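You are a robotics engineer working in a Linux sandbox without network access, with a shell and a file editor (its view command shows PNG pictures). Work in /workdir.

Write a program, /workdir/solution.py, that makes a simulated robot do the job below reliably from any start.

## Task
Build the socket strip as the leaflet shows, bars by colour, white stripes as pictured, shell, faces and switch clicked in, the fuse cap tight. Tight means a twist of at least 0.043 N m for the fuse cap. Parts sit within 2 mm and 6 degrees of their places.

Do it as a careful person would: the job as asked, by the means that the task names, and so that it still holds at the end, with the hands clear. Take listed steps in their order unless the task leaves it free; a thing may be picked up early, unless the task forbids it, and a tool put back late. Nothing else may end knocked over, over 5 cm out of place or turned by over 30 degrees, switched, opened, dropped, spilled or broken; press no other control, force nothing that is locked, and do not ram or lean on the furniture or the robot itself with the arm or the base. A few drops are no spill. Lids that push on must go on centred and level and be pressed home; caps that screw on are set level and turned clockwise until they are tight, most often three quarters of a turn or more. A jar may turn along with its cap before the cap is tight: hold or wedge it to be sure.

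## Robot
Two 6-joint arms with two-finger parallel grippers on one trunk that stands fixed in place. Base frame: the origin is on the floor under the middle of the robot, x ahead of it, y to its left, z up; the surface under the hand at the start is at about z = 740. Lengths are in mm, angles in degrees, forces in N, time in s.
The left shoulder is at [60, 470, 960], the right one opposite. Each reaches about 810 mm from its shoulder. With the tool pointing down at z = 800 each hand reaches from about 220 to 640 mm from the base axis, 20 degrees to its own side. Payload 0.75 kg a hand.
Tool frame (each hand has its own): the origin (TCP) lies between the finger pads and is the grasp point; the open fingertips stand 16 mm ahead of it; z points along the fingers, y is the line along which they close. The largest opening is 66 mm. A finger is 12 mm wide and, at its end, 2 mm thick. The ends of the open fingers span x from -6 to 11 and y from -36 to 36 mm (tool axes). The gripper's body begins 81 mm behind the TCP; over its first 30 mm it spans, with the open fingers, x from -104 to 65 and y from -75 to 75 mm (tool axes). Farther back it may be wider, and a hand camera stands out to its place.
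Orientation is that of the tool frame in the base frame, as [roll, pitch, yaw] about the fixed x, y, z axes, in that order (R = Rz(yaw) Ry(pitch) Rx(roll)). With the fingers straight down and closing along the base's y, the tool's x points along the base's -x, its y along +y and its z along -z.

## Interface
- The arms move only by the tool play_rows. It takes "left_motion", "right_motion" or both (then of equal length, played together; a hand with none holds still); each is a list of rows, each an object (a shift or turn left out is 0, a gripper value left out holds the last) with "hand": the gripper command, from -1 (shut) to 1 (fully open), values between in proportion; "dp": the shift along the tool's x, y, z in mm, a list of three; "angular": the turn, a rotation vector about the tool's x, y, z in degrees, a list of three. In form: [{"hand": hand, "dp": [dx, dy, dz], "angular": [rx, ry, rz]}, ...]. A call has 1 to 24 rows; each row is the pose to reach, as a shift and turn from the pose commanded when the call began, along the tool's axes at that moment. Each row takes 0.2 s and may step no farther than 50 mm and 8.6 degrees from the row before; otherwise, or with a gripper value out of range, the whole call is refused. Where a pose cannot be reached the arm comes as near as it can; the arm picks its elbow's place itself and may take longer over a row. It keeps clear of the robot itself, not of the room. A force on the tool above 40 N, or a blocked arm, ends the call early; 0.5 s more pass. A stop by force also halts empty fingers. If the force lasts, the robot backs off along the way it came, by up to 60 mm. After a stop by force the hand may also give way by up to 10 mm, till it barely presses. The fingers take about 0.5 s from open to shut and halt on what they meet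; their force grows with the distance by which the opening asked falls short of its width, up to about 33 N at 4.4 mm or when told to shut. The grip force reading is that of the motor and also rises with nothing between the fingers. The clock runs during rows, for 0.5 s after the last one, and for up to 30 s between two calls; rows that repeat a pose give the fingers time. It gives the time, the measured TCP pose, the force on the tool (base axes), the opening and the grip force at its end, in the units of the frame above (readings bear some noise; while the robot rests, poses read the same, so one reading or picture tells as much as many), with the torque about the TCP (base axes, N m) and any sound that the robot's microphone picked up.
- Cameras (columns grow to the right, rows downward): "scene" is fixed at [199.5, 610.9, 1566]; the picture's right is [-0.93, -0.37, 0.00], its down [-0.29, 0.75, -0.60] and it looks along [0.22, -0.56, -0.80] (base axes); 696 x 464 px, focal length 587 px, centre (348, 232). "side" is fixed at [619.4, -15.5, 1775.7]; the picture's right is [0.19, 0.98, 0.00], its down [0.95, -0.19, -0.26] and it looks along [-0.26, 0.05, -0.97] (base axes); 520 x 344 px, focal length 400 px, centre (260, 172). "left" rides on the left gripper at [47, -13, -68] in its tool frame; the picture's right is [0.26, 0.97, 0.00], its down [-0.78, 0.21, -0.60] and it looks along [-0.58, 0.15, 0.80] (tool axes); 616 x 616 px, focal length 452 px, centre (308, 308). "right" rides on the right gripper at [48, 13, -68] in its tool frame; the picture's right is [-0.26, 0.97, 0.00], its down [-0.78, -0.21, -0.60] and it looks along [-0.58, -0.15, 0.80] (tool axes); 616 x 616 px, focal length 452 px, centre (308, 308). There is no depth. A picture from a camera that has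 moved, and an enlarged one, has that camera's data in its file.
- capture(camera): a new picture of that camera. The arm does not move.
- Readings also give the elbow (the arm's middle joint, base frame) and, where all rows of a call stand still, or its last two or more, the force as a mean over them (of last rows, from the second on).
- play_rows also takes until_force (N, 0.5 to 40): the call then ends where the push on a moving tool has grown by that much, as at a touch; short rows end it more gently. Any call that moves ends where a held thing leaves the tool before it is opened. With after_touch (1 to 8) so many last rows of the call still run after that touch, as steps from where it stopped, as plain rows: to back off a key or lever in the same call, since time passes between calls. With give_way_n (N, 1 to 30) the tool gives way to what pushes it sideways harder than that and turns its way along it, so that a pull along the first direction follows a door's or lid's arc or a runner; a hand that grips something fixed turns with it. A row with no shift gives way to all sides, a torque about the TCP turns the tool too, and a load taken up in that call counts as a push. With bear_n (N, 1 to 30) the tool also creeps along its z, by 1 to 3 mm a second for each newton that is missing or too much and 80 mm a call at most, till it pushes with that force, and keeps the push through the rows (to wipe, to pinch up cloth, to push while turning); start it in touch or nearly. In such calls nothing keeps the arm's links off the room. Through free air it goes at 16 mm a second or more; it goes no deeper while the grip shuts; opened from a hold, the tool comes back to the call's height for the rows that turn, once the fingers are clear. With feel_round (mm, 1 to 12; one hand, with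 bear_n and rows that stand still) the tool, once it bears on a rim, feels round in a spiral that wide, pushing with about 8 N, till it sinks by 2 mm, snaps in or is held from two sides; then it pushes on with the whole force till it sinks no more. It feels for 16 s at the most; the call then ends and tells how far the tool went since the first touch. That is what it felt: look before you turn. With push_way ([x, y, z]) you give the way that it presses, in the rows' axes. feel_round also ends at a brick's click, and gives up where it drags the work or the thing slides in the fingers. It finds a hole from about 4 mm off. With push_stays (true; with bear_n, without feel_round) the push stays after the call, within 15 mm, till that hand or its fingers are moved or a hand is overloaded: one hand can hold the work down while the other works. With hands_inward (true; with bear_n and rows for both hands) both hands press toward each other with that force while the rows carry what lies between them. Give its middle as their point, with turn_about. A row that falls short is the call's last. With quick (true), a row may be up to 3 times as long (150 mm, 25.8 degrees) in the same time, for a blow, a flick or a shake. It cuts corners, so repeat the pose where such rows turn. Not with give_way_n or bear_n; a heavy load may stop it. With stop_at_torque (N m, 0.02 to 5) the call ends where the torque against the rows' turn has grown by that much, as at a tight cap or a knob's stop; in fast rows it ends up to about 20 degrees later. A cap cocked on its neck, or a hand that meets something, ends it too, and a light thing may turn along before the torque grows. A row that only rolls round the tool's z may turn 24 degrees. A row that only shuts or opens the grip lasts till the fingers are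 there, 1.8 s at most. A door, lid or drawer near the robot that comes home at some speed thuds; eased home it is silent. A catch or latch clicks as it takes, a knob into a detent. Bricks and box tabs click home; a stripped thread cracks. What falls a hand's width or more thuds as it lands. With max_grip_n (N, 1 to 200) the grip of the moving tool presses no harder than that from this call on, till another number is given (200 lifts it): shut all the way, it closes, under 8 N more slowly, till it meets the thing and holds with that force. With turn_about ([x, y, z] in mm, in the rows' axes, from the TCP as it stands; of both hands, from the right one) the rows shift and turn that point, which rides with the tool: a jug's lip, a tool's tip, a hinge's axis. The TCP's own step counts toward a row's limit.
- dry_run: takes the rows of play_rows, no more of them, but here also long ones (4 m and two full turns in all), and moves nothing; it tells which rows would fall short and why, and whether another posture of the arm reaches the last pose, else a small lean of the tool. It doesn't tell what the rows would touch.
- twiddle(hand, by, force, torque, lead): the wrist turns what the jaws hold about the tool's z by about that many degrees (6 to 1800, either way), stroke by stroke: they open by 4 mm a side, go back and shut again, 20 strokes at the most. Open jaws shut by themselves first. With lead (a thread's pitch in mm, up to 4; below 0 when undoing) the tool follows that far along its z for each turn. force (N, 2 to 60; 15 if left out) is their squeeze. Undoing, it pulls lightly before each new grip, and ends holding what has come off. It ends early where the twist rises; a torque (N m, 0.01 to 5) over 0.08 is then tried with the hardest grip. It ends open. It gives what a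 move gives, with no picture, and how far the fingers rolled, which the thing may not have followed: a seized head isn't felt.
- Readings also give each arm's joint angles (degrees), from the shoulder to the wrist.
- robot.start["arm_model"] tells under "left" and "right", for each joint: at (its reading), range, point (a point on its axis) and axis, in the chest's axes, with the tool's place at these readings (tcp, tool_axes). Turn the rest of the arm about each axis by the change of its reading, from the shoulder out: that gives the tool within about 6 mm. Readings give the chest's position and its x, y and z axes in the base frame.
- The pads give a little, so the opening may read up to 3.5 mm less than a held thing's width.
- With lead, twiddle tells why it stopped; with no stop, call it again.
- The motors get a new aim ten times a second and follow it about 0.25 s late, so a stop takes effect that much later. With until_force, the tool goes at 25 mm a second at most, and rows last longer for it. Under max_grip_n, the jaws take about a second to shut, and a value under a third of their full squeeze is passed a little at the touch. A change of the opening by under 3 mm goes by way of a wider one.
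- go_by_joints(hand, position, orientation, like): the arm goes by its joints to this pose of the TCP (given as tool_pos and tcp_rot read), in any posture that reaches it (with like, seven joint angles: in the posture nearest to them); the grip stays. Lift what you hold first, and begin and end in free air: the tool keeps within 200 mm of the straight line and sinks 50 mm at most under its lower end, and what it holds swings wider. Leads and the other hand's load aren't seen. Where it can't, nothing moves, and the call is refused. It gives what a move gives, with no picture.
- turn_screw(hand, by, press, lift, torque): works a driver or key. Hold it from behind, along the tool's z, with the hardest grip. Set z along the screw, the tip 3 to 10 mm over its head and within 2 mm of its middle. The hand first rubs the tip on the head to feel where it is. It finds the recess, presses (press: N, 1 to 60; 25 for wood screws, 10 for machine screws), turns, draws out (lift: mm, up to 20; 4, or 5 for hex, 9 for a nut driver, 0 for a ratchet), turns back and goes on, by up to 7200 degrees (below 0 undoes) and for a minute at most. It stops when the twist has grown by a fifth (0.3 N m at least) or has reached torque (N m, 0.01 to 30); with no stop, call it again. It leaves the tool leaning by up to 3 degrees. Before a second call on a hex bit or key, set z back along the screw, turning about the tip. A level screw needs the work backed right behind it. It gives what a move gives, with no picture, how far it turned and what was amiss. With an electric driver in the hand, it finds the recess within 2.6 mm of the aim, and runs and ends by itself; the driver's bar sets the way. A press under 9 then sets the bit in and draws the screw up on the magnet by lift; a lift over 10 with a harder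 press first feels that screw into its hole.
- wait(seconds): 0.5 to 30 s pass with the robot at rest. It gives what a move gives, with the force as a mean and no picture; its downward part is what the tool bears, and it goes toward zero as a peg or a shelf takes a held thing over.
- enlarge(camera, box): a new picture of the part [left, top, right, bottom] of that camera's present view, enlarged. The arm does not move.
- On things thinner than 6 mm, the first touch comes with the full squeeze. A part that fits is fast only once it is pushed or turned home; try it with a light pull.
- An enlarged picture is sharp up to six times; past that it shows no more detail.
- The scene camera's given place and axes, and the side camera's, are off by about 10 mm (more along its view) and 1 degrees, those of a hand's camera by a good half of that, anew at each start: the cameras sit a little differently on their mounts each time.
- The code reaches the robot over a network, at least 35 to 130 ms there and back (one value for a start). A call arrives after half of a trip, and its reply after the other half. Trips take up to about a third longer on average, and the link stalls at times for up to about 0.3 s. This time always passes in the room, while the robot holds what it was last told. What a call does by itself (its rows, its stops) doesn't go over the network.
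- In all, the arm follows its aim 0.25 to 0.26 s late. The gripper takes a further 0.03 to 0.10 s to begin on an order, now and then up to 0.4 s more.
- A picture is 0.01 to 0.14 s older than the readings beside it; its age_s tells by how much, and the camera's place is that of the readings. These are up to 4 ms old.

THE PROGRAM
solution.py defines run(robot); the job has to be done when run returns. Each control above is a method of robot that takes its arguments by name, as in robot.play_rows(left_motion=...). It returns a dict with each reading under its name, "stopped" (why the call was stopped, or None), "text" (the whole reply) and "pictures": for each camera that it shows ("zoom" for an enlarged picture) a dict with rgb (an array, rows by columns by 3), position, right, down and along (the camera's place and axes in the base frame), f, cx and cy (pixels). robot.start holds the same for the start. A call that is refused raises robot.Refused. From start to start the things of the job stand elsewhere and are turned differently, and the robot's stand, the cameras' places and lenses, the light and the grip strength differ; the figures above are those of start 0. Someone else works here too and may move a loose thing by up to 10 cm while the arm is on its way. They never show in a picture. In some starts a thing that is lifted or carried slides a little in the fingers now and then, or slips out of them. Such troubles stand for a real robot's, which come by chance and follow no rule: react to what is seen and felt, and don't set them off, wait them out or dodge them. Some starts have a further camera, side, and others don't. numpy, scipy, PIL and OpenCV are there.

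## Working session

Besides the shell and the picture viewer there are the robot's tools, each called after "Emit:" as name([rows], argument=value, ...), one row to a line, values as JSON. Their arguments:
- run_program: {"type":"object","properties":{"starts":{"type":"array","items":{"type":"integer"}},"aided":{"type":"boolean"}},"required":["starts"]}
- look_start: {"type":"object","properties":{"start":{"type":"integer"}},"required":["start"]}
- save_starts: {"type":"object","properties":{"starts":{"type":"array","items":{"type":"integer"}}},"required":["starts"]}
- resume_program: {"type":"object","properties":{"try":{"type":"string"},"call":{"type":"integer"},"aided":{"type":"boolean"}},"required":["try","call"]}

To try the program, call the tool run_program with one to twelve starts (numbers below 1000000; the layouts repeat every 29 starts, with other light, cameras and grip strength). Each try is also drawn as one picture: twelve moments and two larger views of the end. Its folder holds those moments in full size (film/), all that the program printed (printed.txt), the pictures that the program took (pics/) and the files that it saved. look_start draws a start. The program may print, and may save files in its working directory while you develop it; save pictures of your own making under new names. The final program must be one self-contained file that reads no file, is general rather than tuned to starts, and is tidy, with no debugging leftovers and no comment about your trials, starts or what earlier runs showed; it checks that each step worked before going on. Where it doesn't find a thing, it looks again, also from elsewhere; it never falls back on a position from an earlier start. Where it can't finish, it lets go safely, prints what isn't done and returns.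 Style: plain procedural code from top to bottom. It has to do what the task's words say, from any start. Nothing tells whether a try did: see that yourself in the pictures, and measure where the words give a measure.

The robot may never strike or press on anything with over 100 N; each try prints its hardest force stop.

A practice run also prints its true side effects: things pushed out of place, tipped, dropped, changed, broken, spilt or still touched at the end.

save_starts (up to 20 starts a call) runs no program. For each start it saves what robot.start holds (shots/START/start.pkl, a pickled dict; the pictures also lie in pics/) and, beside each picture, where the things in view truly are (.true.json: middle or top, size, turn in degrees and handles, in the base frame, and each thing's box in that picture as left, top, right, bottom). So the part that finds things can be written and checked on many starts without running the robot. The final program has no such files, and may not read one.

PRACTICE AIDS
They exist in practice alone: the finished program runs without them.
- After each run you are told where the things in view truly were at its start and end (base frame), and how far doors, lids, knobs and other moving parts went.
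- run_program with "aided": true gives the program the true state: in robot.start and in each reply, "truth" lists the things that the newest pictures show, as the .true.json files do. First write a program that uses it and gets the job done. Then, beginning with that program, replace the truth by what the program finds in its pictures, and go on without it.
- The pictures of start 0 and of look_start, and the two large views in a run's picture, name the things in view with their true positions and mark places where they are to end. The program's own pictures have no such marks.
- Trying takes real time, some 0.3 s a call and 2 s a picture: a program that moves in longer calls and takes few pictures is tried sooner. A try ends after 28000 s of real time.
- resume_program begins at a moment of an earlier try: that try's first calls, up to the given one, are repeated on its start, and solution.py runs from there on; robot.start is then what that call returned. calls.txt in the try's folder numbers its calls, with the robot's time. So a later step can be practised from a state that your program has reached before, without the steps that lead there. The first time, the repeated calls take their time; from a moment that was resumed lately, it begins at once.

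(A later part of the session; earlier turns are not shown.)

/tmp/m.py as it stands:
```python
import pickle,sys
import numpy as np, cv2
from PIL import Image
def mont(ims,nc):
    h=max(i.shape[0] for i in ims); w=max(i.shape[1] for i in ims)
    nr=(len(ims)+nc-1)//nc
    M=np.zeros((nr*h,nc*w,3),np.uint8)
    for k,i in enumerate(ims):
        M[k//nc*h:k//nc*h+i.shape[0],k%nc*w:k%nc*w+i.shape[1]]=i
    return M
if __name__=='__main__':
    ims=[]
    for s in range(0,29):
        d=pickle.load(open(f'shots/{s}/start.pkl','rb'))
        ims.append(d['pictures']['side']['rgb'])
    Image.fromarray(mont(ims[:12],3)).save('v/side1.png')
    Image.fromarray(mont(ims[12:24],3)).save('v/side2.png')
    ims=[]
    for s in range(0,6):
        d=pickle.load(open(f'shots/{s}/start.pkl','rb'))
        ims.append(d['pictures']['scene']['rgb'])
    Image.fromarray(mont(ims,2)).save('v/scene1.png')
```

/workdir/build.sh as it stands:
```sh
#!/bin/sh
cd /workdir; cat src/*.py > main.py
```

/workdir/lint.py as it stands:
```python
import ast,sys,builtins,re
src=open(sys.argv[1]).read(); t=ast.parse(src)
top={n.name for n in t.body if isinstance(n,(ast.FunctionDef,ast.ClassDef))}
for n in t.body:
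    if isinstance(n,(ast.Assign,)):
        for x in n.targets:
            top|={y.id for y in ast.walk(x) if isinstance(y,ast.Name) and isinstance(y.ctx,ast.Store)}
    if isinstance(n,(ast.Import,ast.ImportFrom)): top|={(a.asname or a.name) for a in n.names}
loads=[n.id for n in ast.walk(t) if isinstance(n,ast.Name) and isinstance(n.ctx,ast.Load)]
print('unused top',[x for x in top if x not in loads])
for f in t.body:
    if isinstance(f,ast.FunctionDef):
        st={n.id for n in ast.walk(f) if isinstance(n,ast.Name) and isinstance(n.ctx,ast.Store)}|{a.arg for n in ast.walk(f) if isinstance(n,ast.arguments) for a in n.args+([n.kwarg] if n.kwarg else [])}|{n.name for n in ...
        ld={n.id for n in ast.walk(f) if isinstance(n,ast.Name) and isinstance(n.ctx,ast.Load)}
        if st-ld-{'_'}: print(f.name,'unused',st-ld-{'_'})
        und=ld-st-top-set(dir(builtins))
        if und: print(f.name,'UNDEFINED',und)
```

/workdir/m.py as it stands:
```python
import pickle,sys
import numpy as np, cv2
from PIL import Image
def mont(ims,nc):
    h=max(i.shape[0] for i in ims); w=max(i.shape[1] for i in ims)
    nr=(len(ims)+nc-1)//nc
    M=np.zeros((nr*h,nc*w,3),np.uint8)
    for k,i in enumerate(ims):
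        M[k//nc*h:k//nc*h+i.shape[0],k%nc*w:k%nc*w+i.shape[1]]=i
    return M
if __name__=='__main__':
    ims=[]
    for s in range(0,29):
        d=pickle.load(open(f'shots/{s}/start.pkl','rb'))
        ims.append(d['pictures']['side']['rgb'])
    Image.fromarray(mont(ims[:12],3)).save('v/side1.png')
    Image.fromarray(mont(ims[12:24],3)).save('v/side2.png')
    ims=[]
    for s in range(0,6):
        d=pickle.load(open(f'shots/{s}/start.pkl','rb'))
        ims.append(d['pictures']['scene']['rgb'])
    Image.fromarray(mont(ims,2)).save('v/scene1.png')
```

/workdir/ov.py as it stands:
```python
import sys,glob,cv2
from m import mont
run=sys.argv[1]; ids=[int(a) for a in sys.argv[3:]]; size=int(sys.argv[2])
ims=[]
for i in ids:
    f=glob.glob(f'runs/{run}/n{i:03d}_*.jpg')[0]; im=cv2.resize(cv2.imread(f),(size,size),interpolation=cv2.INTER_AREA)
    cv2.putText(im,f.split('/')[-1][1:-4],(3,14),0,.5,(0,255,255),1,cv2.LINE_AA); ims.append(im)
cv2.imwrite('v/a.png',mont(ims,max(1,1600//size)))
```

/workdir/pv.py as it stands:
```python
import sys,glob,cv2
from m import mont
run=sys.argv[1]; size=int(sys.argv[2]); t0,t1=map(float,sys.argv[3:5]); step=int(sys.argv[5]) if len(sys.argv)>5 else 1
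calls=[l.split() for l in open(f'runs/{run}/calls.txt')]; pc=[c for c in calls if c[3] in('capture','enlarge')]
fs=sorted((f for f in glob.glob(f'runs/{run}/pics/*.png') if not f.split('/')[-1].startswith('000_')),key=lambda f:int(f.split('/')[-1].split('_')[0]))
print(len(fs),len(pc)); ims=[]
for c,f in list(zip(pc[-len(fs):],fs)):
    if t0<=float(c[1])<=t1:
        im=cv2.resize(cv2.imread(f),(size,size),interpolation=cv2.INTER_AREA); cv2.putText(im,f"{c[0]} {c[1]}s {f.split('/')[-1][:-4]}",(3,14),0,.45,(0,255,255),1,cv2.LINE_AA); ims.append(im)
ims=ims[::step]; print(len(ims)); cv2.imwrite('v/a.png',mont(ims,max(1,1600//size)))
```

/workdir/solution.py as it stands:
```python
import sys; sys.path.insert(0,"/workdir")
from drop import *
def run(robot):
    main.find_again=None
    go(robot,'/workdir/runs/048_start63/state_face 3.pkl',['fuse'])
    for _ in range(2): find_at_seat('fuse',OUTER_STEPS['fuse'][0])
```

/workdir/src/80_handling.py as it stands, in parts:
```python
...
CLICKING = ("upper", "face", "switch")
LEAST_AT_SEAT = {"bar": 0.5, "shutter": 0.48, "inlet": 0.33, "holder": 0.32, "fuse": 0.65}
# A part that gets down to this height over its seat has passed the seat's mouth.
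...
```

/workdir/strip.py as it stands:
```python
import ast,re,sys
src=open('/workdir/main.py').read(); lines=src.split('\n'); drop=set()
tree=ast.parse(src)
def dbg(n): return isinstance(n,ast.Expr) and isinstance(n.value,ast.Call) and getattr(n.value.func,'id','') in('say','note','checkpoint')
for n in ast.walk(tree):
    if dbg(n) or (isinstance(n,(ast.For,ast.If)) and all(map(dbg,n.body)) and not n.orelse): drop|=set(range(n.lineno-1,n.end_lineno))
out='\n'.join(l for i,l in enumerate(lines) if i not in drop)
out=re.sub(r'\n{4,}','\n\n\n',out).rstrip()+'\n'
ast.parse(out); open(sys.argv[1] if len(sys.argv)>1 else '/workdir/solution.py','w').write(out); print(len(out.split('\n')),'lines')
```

```bash
cd /workdir; grep -v "sees_strip\|twist" runs/051_start63/log.txt | cut -c1-200; export OPENBLAS_NUM_THREADS=1; python pv.py 050_start63 600 1075 1105
```

```text
fuse direct left 3.2 t 1048.4
  [1] sight_part fuse 0.41 [ 0.3 -0.4  0.1] [ 0.1 -0.5 -0. ] sd [0.4 0.1 2.5]
   at grasp [-1.  -1.   0.1] 20
   closed 4.8 6.0 [ 0.2 -0.6 -0.2]
  [2] pick fuse 0.38 [ 0.2 -0.5 -0.1] [0.3 0.8 0.1] sd [1. 1. 1.]
   in hand 0.38 0.32 change 0.5 [-0.3 -0.4 -0. ] [-0.3  0.4 -0.1]
  [3] insert fuse 0.32 [ 0.2 -0.2 -0. ] [ 0.5  0.3 -0.1] sd [1. 1. 1.]
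   peck [0. 0. 0.] [ 0.7 -0.4 16.1] [ 0.1 -0.7  0.7]
      on [-0.1  0.4 10.9] [ 0.  -0.7  2.1]
      on [-0.1  0.2  5.2] [ 0.1 -1.1  1.5]
      on [-0.2  0.3  1.2] [-0.4 -0.3  3.3]
  [7] looks_seated fuse 0.41 [-0.1 -0.4 -0.8] [-0.1 -0.2 -0. ] sd [1. 1. 1.]
  [8] looks_seated fuse 0.41 [-0.1 -0.4 -0.8] [-0.1 -0.2 -0. ] sd [1. 1. 1.]
   gap [41. 30. 26. 25.  3. 17. 12. 12.] -0.7
   light [np.float32(1.16), np.float32(1.15)]
dump fuse t 1101.3
  [11] run fuse 0.39 [-0.  -0.4 -0.7] [-0.3 -0.2 -0. ] sd [1. 1. 1.]
  [12] run fuse 0.39 [-0.  -0.4 -0.7] [-0.3 -0.2 -0. ] sd [1. 1. 1.]
   gap [39. 29. 25. 23. 18. 12.  8.  9.] -0.7
   light [np.float32(1.01), np.float32(1.15)]
  [15] run fuse 0.29 [ 0.1 -0.3 -0.7] [ 2.1 -0.5  0. ] sd [1. 1. 1.]
  [16] run fuse 0.29 [ 0.1 -0.3 -0.7] [ 2.1 -0.5  0. ] sd [1. 1. 1.]
   gap [29. 25. 25. 22. 21. 12.  9. 10.] -0.5
   light [np.float32(1.15), np.float32(1.16)]
245 385
3
```

View /workdir/v/a.png

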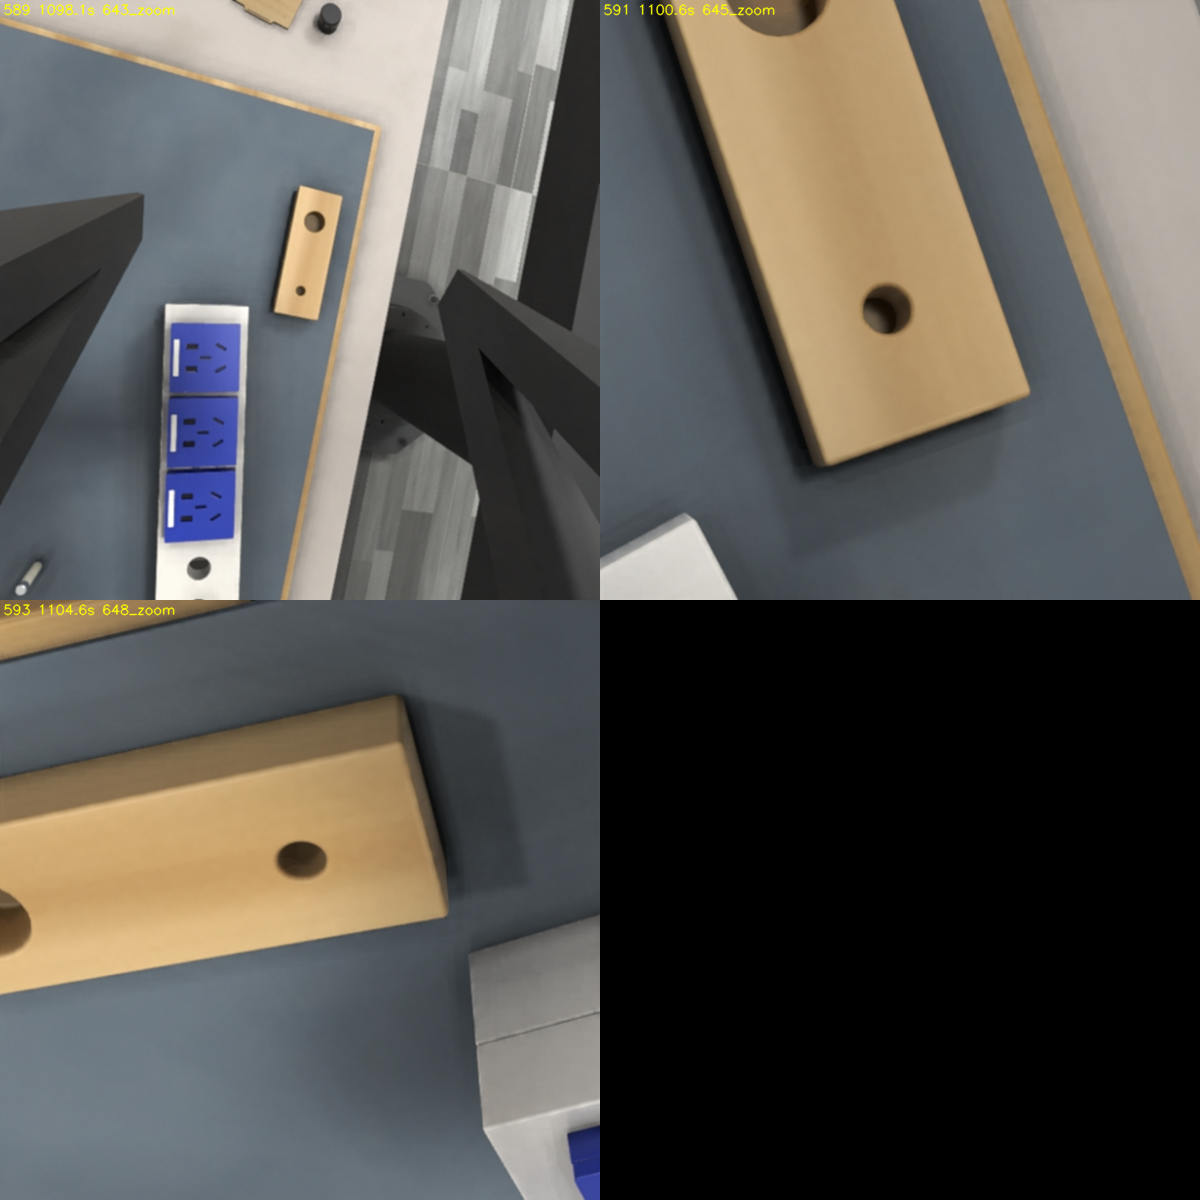

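```bash
cd /workdir && sed -i 's/"fuse": 0.65}/"fuse": 0.7}/' src/80_handling.py && ./build.sh && printf 'import sys; sys.path.insert(0,"/workdir")\nfrom x import *\n' > solution.py && python strip.py cand.py && python lint.py cand.py
```

```text
2552 lines
unused top ['run']
```

Emit:
run_program(starts=[116,88,89,98,102,105])

```text
start 116: the program ran to its end; ended at 580 s after 253 calls; force stops 0; side effects: none; picture: runs/052_start116/film.png
truly, at the start (base frame, mm): lower shell middle [509.0, 70.0, 762.0], turned -90.0 degrees; brown contact bar middle [359.0, 287.0, 764.0], turned -90.0 degrees; green contact bar middle [394.0, 287.0, 764.0], turned -90.0 degrees; blue contact bar middle [429.0, 287.0, 764.0], turned -90.0 degrees; power inlet middle [583.0, 297.0, 763.0], turned -90.0 degrees; fuse holder middle [297.0, 238.0, 762.0], turned -165.0 degrees; ceramic fuse middle [357.0, -100.0, 769.0], turned -90.0 degrees; safety shutter middle [540.0, -171.0, 757.0], turned -3.0 degrees; safety shutter middle [391.0, -98.0, 757.0], turned -166.0 degrees; safety shutter middle [299.0, -150.0, 746.0], turned 5.0 degrees; upper shell middle [414.0, 70.0, 762.0], turned -90.0 degrees; switch button middle [611.0, -73.0, 763.0], turned -140.0 degrees; fuse cap middle [318.0, -280.0, 747.0], turned -151.0 degrees; socket face middle [499.0, -110.0, 758.0], turned -90.0 degrees; socket face middle [536.0, -253.0, 756.0], turned 47.0 degrees; socket face middle [635.0, -166.0, 758.0], turned -95.0 degrees
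truly, at the end (base frame, mm): lower shell middle [497.0, 216.0, 762.0], turned -91.0 degrees; brown contact bar middle [483.0, 172.0, 765.0], turned 89.0 degrees; green contact bar middle [497.0, 171.0, 765.0], turned -91.0 degrees; blue contact bar middle [467.0, 315.0, 775.0], turned -154.0 degrees; power inlet middle [583.0, 297.0, 763.0], turned -90.0 degrees; fuse holder middle [297.0, 238.0, 762.0], turned -165.0 degrees; ceramic fuse middle [357.0, -100.0, 769.0], turned -90.0 degrees; safety shutter middle [540.0, -171.0, 757.0], turned -3.0 degrees; safety shutter middle [391.0, -98.0, 757.0], turned -166.0 degrees; safety shutter middle [299.0, -150.0, 746.0], turned 5.0 degrees; upper shell middle [414.0, 70.0, 762.0], turned -90.0 degrees; switch button middle [611.0, -73.0, 763.0], turned -140.0 degrees; fuse cap middle [318.0, -280.0, 747.0], turned -151.0 degrees; socket face middle [499.0, -110.0, 758.0], turned -90.0 degrees; socket face middle [536.0, -253.0, 756.0], turned 47.0 degrees; socket face middle [635.0, -166.0, 758.0], turned -95.0 degrees
Not done: blue bar, inlet, holder, upper

start 88: the program ran to its end; ended at 2250 s after 1177 calls; force stops 0; side effects: none; picture: runs/052_start88/film.png
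truly, at the start (base frame, mm): lower shell middle [502.0, 67.0, 762.0], turned -89.0 degrees; brown contact bar middle [349.0, 282.0, 764.0], turned -89.0 degrees; green contact bar middle [384.0, 282.0, 764.0], turned -89.0 degrees; blue contact bar middle [419.0, 283.0, 764.0], turned -89.0 degrees; power inlet middle [563.0, 312.0, 763.0], turned 12.0 degrees; fuse holder middle [582.0, 222.0, 773.0], turned 130.0 degrees; safety shutter middle [588.0, -6.0, 757.0], turned 110.0 degrees; safety shutter middle [353.0, 128.0, 757.0], turned -163.0 degrees; safety shutter middle [398.0, -312.0, 749.0], turned 100.0 degrees; upper shell middle [407.0, 65.0, 762.0], turned -89.0 degrees; switch button middle [650.0, -34.0, 752.0], turned -60.0 degrees; fuse cap middle [361.0, -267.0, 749.0], turned 2.0 degrees; socket face middle [494.0, -114.0, 758.0], turned -89.0 degrees; socket face middle [545.0, -209.0, 758.0], turned 65.0 degrees; socket face middle [643.0, -181.0, 756.0], turned -90.0 degrees; grey work board middle [472.0, 66.0, 752.0], turned -89.0 degrees
truly, at the end (base frame, mm): lower shell middle [406.0, 51.0, 762.0], turned -119.0 degrees; brown contact bar middle [373.0, 18.0, 765.0], turned 61.0 degrees; green contact bar middle [385.0, 11.0, 765.0], turned -119.0 degrees; blue contact bar middle [397.0, 4.0, 765.0], turned -119.0 degrees; power inlet middle [464.0, 155.0, 766.0], turned -119.0 degrees; fuse holder middle [446.0, 122.0, 776.0], turned 151.0 degrees; ceramic fuse middle [342.0, -98.0, 768.0], turned -120.0 degrees; safety shutter middle [409.0, 55.0, 788.0], turned 61.0 degrees; safety shutter middle [385.0, 12.0, 788.0], turned 61.0 degrees; safety shutter middle [361.0, -33.0, 788.0], turned -119.0 degrees; upper shell middle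 [406.0, 51.0, 780.0], turned -119.0 degrees; switch button middle [650.0, -34.0, 752.0], turned -60.0 degrees; fuse cap middle [361.0, -267.0, 749.0], turned 2.0 degrees; socket face middle [409.0, 55.0, 793.0], turned -119.0 degrees; socket face middle [360.0, -33.0, 793.0], turned -119.0 degrees; socket face middle [385.0, 11.0, 793.0], turned -119.0 degrees
truly, parts that move: card tray left outer wall turns from 90 (shut) to 0 (open) degrees: -0 at the start, -0 to -0 on the way, 0 at the end; card tray left inner wall turns from 90 (shut) to 0 (open) degrees: -0 at the start, -0 to -0 on the way, -0 at the end
Not done: fuse, switch, cap

start 89: the program ran to its end; ended at 1440 s after 804 calls; force stops 0; side effects: none; picture: runs/052_start89/film.png
truly, at the start (base frame, mm): lower shell middle [509.0, 70.0, 762.0], turned -90.0 degrees; brown contact bar middle [359.0, 287.0, 764.0], turned -90.0 degrees; green contact bar middle [394.0, 287.0, 764.0], turned -90.0 degrees; blue contact bar middle [429.0, 287.0, 764.0], turned -90.0 degrees; power inlet middle [611.0, 52.0, 763.0], turned -63.0 degrees; fuse holder middle [564.0, -20.0, 773.0], turned 2.0 degrees; ceramic fuse middle [357.0, -100.0, 769.0], turned -90.0 degrees; safety shutter middle [536.0, -260.0, 751.0], turned -66.0 degrees; safety shutter middle [341.0, -303.0, 746.0], turned -95.0 degrees; safety shutter middle [541.0, -160.0, 757.0], turned 99.0 degrees; upper shell middle [414.0, 70.0, 762.0], turned -90.0 degrees; switch button middle [333.0, -235.0, 763.0], turned -99.0 degrees; fuse cap middle [292.0, -231.0, 747.0], turned 140.0 degrees; socket face middle [478.0, -114.0, 758.0], turned -76.0 degrees; socket face middle [516.0, -317.0, 750.0],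 turned 179.0 degrees; socket face middle [602.0, -193.0, 758.0], turned 154.0 degrees
truly, at the end (base frame, mm): lower shell middle [386.0, 53.0, 762.0], turned -76.0 degrees; brown contact bar middle [385.0, 5.0, 765.0], turned -76.0 degrees; green contact bar middle [398.0, 9.0, 765.0], turned -76.0 degrees; blue contact bar middle [411.0, 13.0, 765.0], turned 104.0 degrees; power inlet middle [357.0, 168.0, 766.0], turned -75.0 degrees; fuse holder middle [366.0, 132.0, 776.0], turned -79.0 degrees; ceramic fuse middle [366.0, 132.0, 793.0], turned 179.0 degrees; safety shutter middle [397.0, 9.0, 788.0], turned 104.0 degrees; safety shutter middle [385.0, 58.0, 788.0], turned 104.0 degrees; upper shell middle [386.0, 53.0, 780.0], turned -76.0 degrees; switch button middle [374.0, 103.0, 792.0], turned 41.0 degrees; fuse cap middle [366.0, 132.0, 807.0], turned -54.0 degrees; socket face middle [397.0, 9.0, 793.0], turned -76.0 degrees; socket face middle [410.0, -39.0, 793.0], turned -76.0 degrees; socket face middle [385.0, 58.0, 793.0], turned -76.0 degrees; card tray left front ear middle [390.0, -415.0, 741.0], turned to -0.0 degrees (shut 90.0, open 0.0)
truly, parts that move: card tray left front ear turns from 90 (shut) to 0 (open) degrees: -0 at the start, -0 to -0 on the way, -0 at the end
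The socket strip is built.

start 98: the program ran to its end; ended at 2060 s after 1122 calls; force stops 0; side effects: none; picture: runs/052_start98/film.png
truly, at the start (base frame, mm): lower shell middle [509.0, 70.0, 762.0], turned -90.0 degrees; brown contact bar middle [359.0, 287.0, 764.0], turned -90.0 degrees; green contact bar middle [394.0, 287.0, 764.0], turned -90.0 degrees; blue contact bar middle [429.0, 287.0, 764.0], turned -90.0 degrees; power inlet middle [605.0, 80.0, 763.0], turned -20.0 degrees; fuse holder middle [591.0, 267.0, 773.0], turned 58.0 degrees; ceramic fuse middle [357.0, -100.0, 769.0], turned -90.0 degrees; safety shutter middle [306.0, -17.0, 752.0], turned 149.0 degrees; safety shutter middle [594.0, -214.0, 757.0], turned -78.0 degrees; safety shutter middle [567.0, -2.0, 757.0], turned -40.0 degrees; upper shell middle [414.0, 70.0, 762.0], turned -90.0 degrees; switch button middle [551.0, -190.0, 763.0], turned -48.0 degrees; fuse cap middle [382.0, -270.0, 747.0], turned -37.0 degrees; socket face middle [480.0, -110.0, 758.0], turned -120.0 degrees; socket face middle [521.0, -307.0, 749.0], turned 41.0 degrees; socket face middle [650.0, -164.0, 755.0], turned 38.0 degrees
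truly, at the end (base frame, mm): lower shell middle [534.0, 226.0, 762.0], turned -75.0 degrees; brown contact bar middle [532.0, 179.0, 765.0], turned -75.0 degrees; green contact bar middle [545.0, 183.0, 765.0], turned 105.0 degrees; blue contact bar middle [559.0, 186.0, 765.0], turned -75.0 degrees; power inlet middle [503.0, 341.0, 766.0], turned -75.0 degrees; fuse holder middle [512.0, 305.0, 776.0], turned 12.0 degrees; ceramic fuse middle [512.0, 305.0, 793.0], turned 15.0 degrees; safety shutter middle [558.0, 135.0, 788.0], turned 105.0 degrees; safety shutter middle [545.0, 183.0, 788.0], turned -75.0 degrees; safety shutter middle [533.0, 231.0, 788.0], turned 105.0 degrees; upper shell middle [534.0, 226.0, 780.0], turned -75.0 degrees; switch button middle [520.0, 276.0, 792.0], turned 95.0 degrees; fuse cap middle [512.0, 305.0, 807.0], turned -89.0 degrees; socket face middle [533.0, 231.0, 793.0], turned -75.0 degrees; socket face middle [559.0, 134.0, 793.0], turned -75.0 degrees; socket face middle [546.0, 183.0, 793.0], turned -75.0 degrees
The socket strip is built.

start 102: the program ran to its end; ended at 1550 s after 875 calls; force stops 0; side effects: none; picture: runs/052_start102/film.png
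truly, at the start (base frame, mm): lower shell middle [509.0, -30.0, 762.0], turned -90.0 degrees; brown contact bar middle [359.0, 187.0, 764.0], turned -90.0 degrees; green contact bar middle [394.0, 187.0, 764.0], turned -90.0 degrees; blue contact bar middle [429.0, 187.0, 764.0], turned -90.0 degrees; power inlet middle [584.0, 175.0, 763.0], turned 148.0 degrees; fuse holder middle [637.0, -63.0, 773.0], turned -97.0 degrees; ceramic fuse middle [357.0, -200.0, 769.0], turned -90.0 degrees; safety shutter middle [630.0, 35.0, 757.0], turned 137.0 degrees; safety shutter middle [662.0, -154.0, 746.0], turned -129.0 degrees; safety shutter middle [583.0, -143.0, 757.0], turned -72.0 degrees; upper shell middle [414.0, -30.0, 762.0], turned -90.0 degrees; switch button middle [293.0, -248.0, 752.0], turned 102.0 degrees; fuse cap middle [291.0, -345.0, 747.0], turned 115.0 degrees; socket face middle [445.0, -210.0, 758.0], turned -13.0 degrees; socket face middle [535.0, -376.0, 752.0], turned -150.0 degrees; socket face middle [613.0, -303.0, 758.0], turned -66.0 degrees
truly, at the end (base frame, mm): lower shell middle [426.0, -63.0, 762.0], turned -45.0 degrees; brown contact bar middle [448.0, -104.0, 765.0], turned 135.0 degrees; green contact bar middle [458.0, -95.0, 765.0], turned -45.0 degrees; blue contact bar middle [467.0, -85.0, 765.0], turned 135.0 degrees; power inlet middle [343.0, 21.0, 766.0], turned -45.0 degrees; fuse holder middle [368.0, -5.0, 776.0], turned 133.0 degrees; ceramic fuse middle [368.0, -5.0, 793.0], turned -1.0 degrees; safety shutter middle [422.0, -59.0, 788.0], turned -45.0 degrees; safety shutter middle [493.0, -130.0, 788.0], turned -45.0 degrees; safety shutter middle [457.0, -94.0, 788.0], turned 135.0 degrees; upper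 shell middle [426.0, -63.0, 780.0], turned -45.0 degrees; switch button middle [389.0, -26.0, 792.0], turned 116.0 degrees; fuse cap middle [368.0, -5.0, 807.0], turned -144.0 degrees; socket face middle [492.0, -131.0, 793.0], turned -45.0 degrees; socket face middle [457.0, -95.0, 793.0], turned -46.0 degrees; socket face middle [422.0, -60.0, 793.0], turned -45.0 degrees
The socket strip is built.

start 105: the program ran to its end; ended at 1755 s after 1015 calls; force stops 0; side effects: none; picture: runs/052_start105/film.png
truly, at the start (base frame, mm): lower shell middle [509.0, 70.0, 762.0], turned -90.0 degrees; brown contact bar middle [359.0, 287.0, 764.0], turned -90.0 degrees; green contact bar middle [394.0, 287.0, 764.0], turned -90.0 degrees; blue contact bar middle [429.0, 287.0, 764.0], turned -90.0 degrees; power inlet middle [601.0, 170.0, 763.0], turned -137.0 degrees; fuse holder middle [567.0, 77.0, 773.0], turned -60.0 degrees; ceramic fuse middle [357.0, -100.0, 769.0], turned -90.0 degrees; safety shutter middle [558.0, -90.0, 757.0], turned 168.0 degrees; safety shutter middle [667.0, -171.0, 746.0], turned 167.0 degrees; safety shutter middle [318.0, -83.0, 757.0], turned -30.0 degrees; upper shell middle [414.0, 70.0, 762.0], turned -90.0 degrees; switch button middle [304.0, 37.0, 752.0], turned 64.0 degrees; fuse cap middle [300.0, -198.0, 747.0], turned -1.0 degrees; socket face middle [499.0, -110.0, 758.0], turned -90.0 degrees; socket face middle [468.0, -215.0, 758.0], turned 44.0 degrees; socket face middle [584.0, -152.0, 758.0], turned -90.0 degrees
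truly, at the end (base frame, mm): lower shell middle [393.0, 46.0, 762.0], turned -75.0 degrees; brown contact bar middle [391.0, -1.0, 765.0], turned 105.0 degrees; green contact bar middle [404.0, 3.0, 765.0], turned 105.0 degrees; blue contact bar middle [418.0, 6.0, 765.0], turned 105.0 degrees; power inlet middle [363.0, 161.0, 766.0], turned -75.0 degrees; fuse holder middle [372.0, 125.0, 776.0], turned 101.0 degrees; ceramic fuse middle [372.0, 125.0, 793.0], turned 134.0 degrees; safety shutter middle [404.0, 2.0, 788.0], turned -75.0 degrees; safety shutter middle [417.0, -46.0, 788.0], turned -76.0 degrees; safety shutter middle [392.0, 51.0, 788.0], turned -75.0 degrees; upper shell middle [393.0, 46.0, 780.0], turned -75.0 degrees; switch button middle [380.0, 96.0, 792.0], turned -21.0 degrees; fuse cap middle [372.0, 125.0, 807.0], turned 71.0 degrees; socket face middle [391.0, 51.0, 793.0], turned -75.0 degrees; socket face middle [417.0, -46.0, 793.0], turned -75.0 degrees; socket face middle [404.0, 2.0, 793.0], turned -75.0 degrees
The socket strip is built.
```

```bash
cd /workdir; sed -n '/dump green bar/,$p' runs/052_start116/log.txt | cut -c1-200 | head -70; echo ======; sed -n '/dump face 3/,$p' runs/052_start88/log.txt | cut -c1-160 | head -70; grep -n "fuse" runs/052_start88/log.txt | head -5
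```

```text
dump green bar t 506.8
blue bar direct left 0.7 t 506.8
  [39] sight_part blue bar 0.42 [ 0.6 -0.7  0. ] [-0.1 -0.5  0.1] sd [0.2 0.5 1.5]
   at grasp [ 1.9 -1.5 -0.7] 20
   closed 4.2 4.8 [ 1.2 -2.1  0.6]
  [40] pick blue bar 0.40 [ 1.1 -0.5  0.4] [ 0.9  0.  -0.3] sd [1. 1. 1.]
   in hand 0.4 0.57 change 0.9 [ 0.  -0.1  0.5] [-0.3 -0.3 -0.1]
  [41] insert blue bar 0.57 [ 0.5  0.1 -0.1] [0.4 0.3 0.1] sd [1. 1. 1.]
  [42] sees_strip lower 0.38 [ 2.   1.5 -0. ] [0.  0.  0.2] sd [0.3 0.1 0.6]
  [43] sees_strip lower 0.73 [-0.3  0.2  0. ] [-0.  -0.2  0. ] sd [1. 1. 1.]
   in hand 0.4 0.6 change 0.6 [-0.1 -0.4  0.1] [-0.3  0.3 -0.2]
  [44] insert blue bar 0.60 [ 0.8 -0.2 -0.2] [-0.2  0.2  0.2] sd [1. 1. 1.]
  [45] sees_strip lower 0.36 [2.7 0.9 0. ] [-0.  -0.   0.2] sd [0.3 0.1 0.7]
  [46] sees_strip lower 0.75 [ 0.5  0.3 -0. ] [-0.  0.  0.] sd [1. 1. 1.]
   in hand 0.4 0.57 change 0.8 [-0.1 -0.4  0.5] [-0.   0.2 -0.2]
  [47] insert blue bar 0.57 [ 0.8 -0.2 -0.5] [-0.1  0.   0.2] sd [1. 1. 1.]
  [48] sees_strip lower 0.33 [1.8 1.3 0. ] [-0.   0.   0.1] sd [0.3 0.1 0.7]
  [49] sees_strip lower 0.44 [ 0.6 -3.5  0.2] [-0.   0.1  0. ] sd [1. 1. 1.]
  [50] sees_strip lower 0.49 [-0.1 -0.5  0.1] [-0.   0.1  0. ] sd [1. 1. 1.]
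Stopped: None
Traceback (most recent call last):
  File "/workdir/main.py", line 2574, in run
    put_in(name, seat, entry)
    ~~~~~~^^^^^^^^^^^^^^^^^^^
  File "/workdir/main.py", line 2540, in put_in
    home = recover(name, seat) if lost else advance(name, seat, entry)
                                            ~~~~~~~^^^^^^^^^^^^^^^^^^^
  File "/workdir/main.py", line 2526, in advance
    insert(plan.get("taker", plan["hand"]), plan["place"], entry)
    ~~~~~~^^^^^^^^^^^^^^^^^^^^^^^^^^^^^^^^^^^^^^^^^^^^^^^^^^^^^^^
  File "/workdir/main.py", line 2267, in insert
    bring(hand, stand_off(hand, seat, entry))
                ~~~~~~~~~^^^^^^^^^^^^^^^^^^^
  File "/workdir/main.py", line 2220, in stand_off
    kind, place = THING[arm["held"]]["kind"], strip["pose"] @ seat
                  ~~~~~^^^^^^^^^^^^^
KeyError: None

Not done: blue bar, inlet, holder, upper, shutter 1, shutter 2, shutter 3, face 1, face 2, face 3, fuse, switch, cap
======
dump face 3 t 1024.5
fuse direct left 3.2 t 1024.5
  [113] sight_part fuse 0.52 [0.9 0.1 0.1] [ 0.1 -0.5  0. ] sd [0.4 0.1 2.2]
   at grasp [-1.7 -0.5  0.9] 20
   closed 4.8 6.0 [-1.9  1.5 -6.6]
  [114] pick fuse 0.21 [-0.1 -0.7 -0.1] [ 0.6  0.5 -0.2] sd [1. 1. 1.]
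   in hand 0.21 0.16 change 9.9 [-1.6 -0.1  6.8] [ -0.  -13.6  -0. ]
  [115] insert fuse 0.16 [ 1.1 -0.1 -8.4] [  0.3 -13.5  -0. ] sd [1. 1. 1.]
  [116] sees_strip lower 0.82 [-0.3  0.5  0.1] [ 0.  -0.   0.1] sd [0.6 0.2 0.9]
Trying again: the fuse does not go in
   in hand 0.21 0.26 change 0.3 [ 0.2  0.1 -0.1] [ 0.  -0.8  0. ]
  [117] set_down fuse 0.26 [-0.1 -0.4  0. ] [ 0.5  0.6 -0. ] sd [1. 1. 1.]
   peck [0. 0. 0.] [-0.5 -0.3  6.7] [ 0.1 -1.   0.8]
      on [ 0.1 -0.5  3.6] [-3.9  7.3  3.5]
  [118] find_again block 0.37 [ 1.  -1.3  0. ] [-0.   0.  -0.9] sd [1. 1. 1.]
  [119] find_again block 0.56 [ 1.1 -0.5 -1.5] [ 0.3  0.1 -0.7] sd [1. 1. 1.]
  [120] find_again fuse 0.08 [0. 0. 0.] [0. 0. 0.] sd [1. 1. 1.]
fuse in block 0.08 0.0
examine fuse 0.16 [345.9 -94.4 767.5] tilt 90.0 60.0
examine fuse 0.13 [346.9 -95.1 767.4] tilt 90.0 61.0
examine fuse -0.0 [ 189.5 -199.2  750.6] tilt 90.0 24.0
examine fuse 0.02 [306.  117.2 757. ] tilt 90.0 -179.0
examine fuse 0.02 [219.1 -86.7 743.4] tilt 90.0 45.0
examine fuse -0.02 [ 237.3 -104.5  766.7] tilt 38.0 49.0
      * right hand out of reach, approached as far as the arm can: row 11 (row 11: the arm would meet the robot's body; short by 8.0 mm and 8.0 degrees)
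examine fuse 0.06 [637.6  64.5 752.2] tilt 90.0 1.0
examine fuse 0.03 [ 195.  -212.8  750.7] tilt 90.0 -180.0
examine fuse -0.07 [675.9  57.8 763.8] tilt 57.0 -71.0
examine fuse 0.07 [637.9   7.8 753.2] tilt 90.0 -88.0
examine fuse 0.0 [639.9 -56.5 764.4] tilt 57.0 -8.0
examine fuse 0.08 [242.8  92.5 753.6] tilt 90.0 -180.0
examine fuse 0.02 [241.8  90.1 756.3] tilt 90.0 -180.0
examine fuse 0.07 [715.1  58.7 751.9] tilt 90.0 -3.0
examine fuse 0.06 [ 619.6 -244.4  742.9] tilt 90.0 -178.0
examine fuse -0.01 [743.9  64.1 761.2] tilt 56.0 -10.0
examine fuse 0.09 [711.7  46.4 752.5] tilt 90.0 176.0
examine fuse 0.06 [718.6  39.  747.7] tilt 90.0 -4.0
examine fuse 0.12 [347.  -95.1 766.9] tilt 90.0 -119.0
examine fuse 0.13 [347.  -95.1 766.9] tilt 90.0 -119.0
examine fuse 0.08 [378.3 -58.2 788.7] tilt 90.0 -119.0
examine fuse 0.08 [378.  -58.1 789.6] tilt 90.0 62.0
examine fuse 0.16 [347.1 -95.4 766.4] tilt 90.0 -120.0
examine fuse 0.09 [346.5 -95.4 766.5] tilt 90.0 61.0
examine fuse 0.07 [709.2 -99.7 749.5] tilt 90.0 -4.0
examine fuse -0.05 [392.6 438.  767.8] tilt 0.0 -169.0
examine fuse -0.06 [315.4 425.3 747. ] tilt 90.0 98.0
examine fuse -0.01 [547.9 441.  754.9] tilt 38.0 9.0
examine fuse -0.03 [509.9 430.2 757.2] tilt 15.0 -179.0
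examine fuse -0.02 [295.3 397.2 764.6] tilt 52.0 132.0
examine fuse -0.02 [530.3 434.4 767.5] tilt 155.0 18.0
examine fuse -0.02 [321.9 454.4 754.3] tilt 51.0 111.0
examine fuse 0.12 [728.6 164.6 759.8] tilt 72.0 156.0
examine fuse 0.11 [727.5 162.1 759.3] tilt 72.0 -13.0
examine fuse 0.07 [ 772.6 -336.6  743.6] tilt 90.0 -180.0
examine fuse -0.02 [565.1 431.2 762.7] tilt 0.0 -144.0
examine fuse 0.08 [726.5 192.2 748.3] tilt 90.0 -4.0
examine fuse 0.1 [723.7 183.4 751.3] tilt 90.0 -4.0
examine fuse -0.06 [679.4 492.3 741.6] tilt 90.0 165.0
  [121] find_again block 0.46 [-0.8  0.7 -0.1] [ 0.  -0.   0.2] sd [1. 1. 1.]
  [122] find_again fuse 0.08 [0. 0. 0.] [-0. -0.  0.] sd [1. 1. 1.]
fuse in block 0.08 0.0
examine fuse 0.15 [345.8 -94.4 767.1] tilt 90.0 -120.0
examine fuse 0.12 [346.9 -94.9 767.2] tilt 90.0 -120.0
examine fuse 0.01 [285.2 165.8 762. ] tilt 42.0 -41.0
examine fuse 0.11 [636.6  93.8 752.8] tilt 90.0 1.0
examine fuse 0.11 [636.7  96.8 752.7] tilt 90.0 -89.0
examine fuse -0.02 [218.8   4.6 766.6] tilt 0.0 -180.0
examine fuse 0.09 [ 520.6 -246.4  749.6] tilt 90.0 1.0
examine fuse 0.07 [ 515.1 -246.5  749.6] tilt 90.0 91.0
examine fuse -0.02 [198.8 157.3 765. ] tilt 54.0 51.0
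9:  [3] find_stands fuse 0.32 [0. 0. 0.] [ 0. -0. -0.] sd [1. 1. 1.]
10:fuse in block 0.32 1.0
263:fuse direct left 3.2 t 1024.5
264:  [113] sight_part fuse 0.52 [0.9 0.1 0.1] [ 0.1 -0.5  0. ] sd [0.4 0.1 2.2]
267:  [114] pick fuse 0.21 [-0.1 -0.7 -0.1] [ 0.6  0.5 -0.2] sd [1. 1. 1.]
```

```bash
cd /workdir && export OPENBLAS_NUM_THREADS=1; python ov.py 052_start116 500 42 43 45 48 49 50; cp v/a.png v/b.png; python ov.py 052_start88 500 113 114 115 117 118 120; awk '$2>1024 && $2<1050' runs/052_start88/calls.txt | head -20; sed -n '/^def settle/,/^def relax/p' src/30_arms.py; awk '$2>565' runs/052_start116/calls.txt
```

```text
549 1024.5 s play_rows
550 1028.9 s play_rows
551 1033.4 s play_rows
552 1036.4 s play_rows
553 1036.6 s enlarge
554 1038.6 s play_rows
555 1040.0 s play_rows
556 1040.9 s play_rows
557 1042.3 s play_rows
558 1042.4 s enlarge
559 1044.5 s play_rows
560 1049.3 s play_rows
def settle(hand, goal, tolerance, grip=None, point=16 * Z):
    """Brings the point of the tool to its goal in free air."""
    for _ in range(6):
        if not descend(hand, goal, 8, grip):
            raise Trouble("the %s arm was stopped on its way down" % hand)
        learn(hand, goal)
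        if norm(error_at(hand, goal, point) * [1, 1, 0.5]) < tolerance:
            return


def sink(hand, goal):
    """Lowers the tool in short stages, so that it cannot press hard. Tells whether nothing held it up."""
    while True:
        height = error_at(hand, goal)[2]
        stage = moved(goal, max(height - 8, 0) * Z)
        if not follow(hand, straight(hand, tool(hand), stage, 2.5)) or error_at(hand, stage)[2] > 4:
            return False
        if height <= 8:
            return True


def relax(hand):
248 567.0 s play_rows
249 567.1 s enlarge
250 572.1 s play_rows
251 572.2 s enlarge
252 577.9 s wait
253 580.1 s play_rows
```

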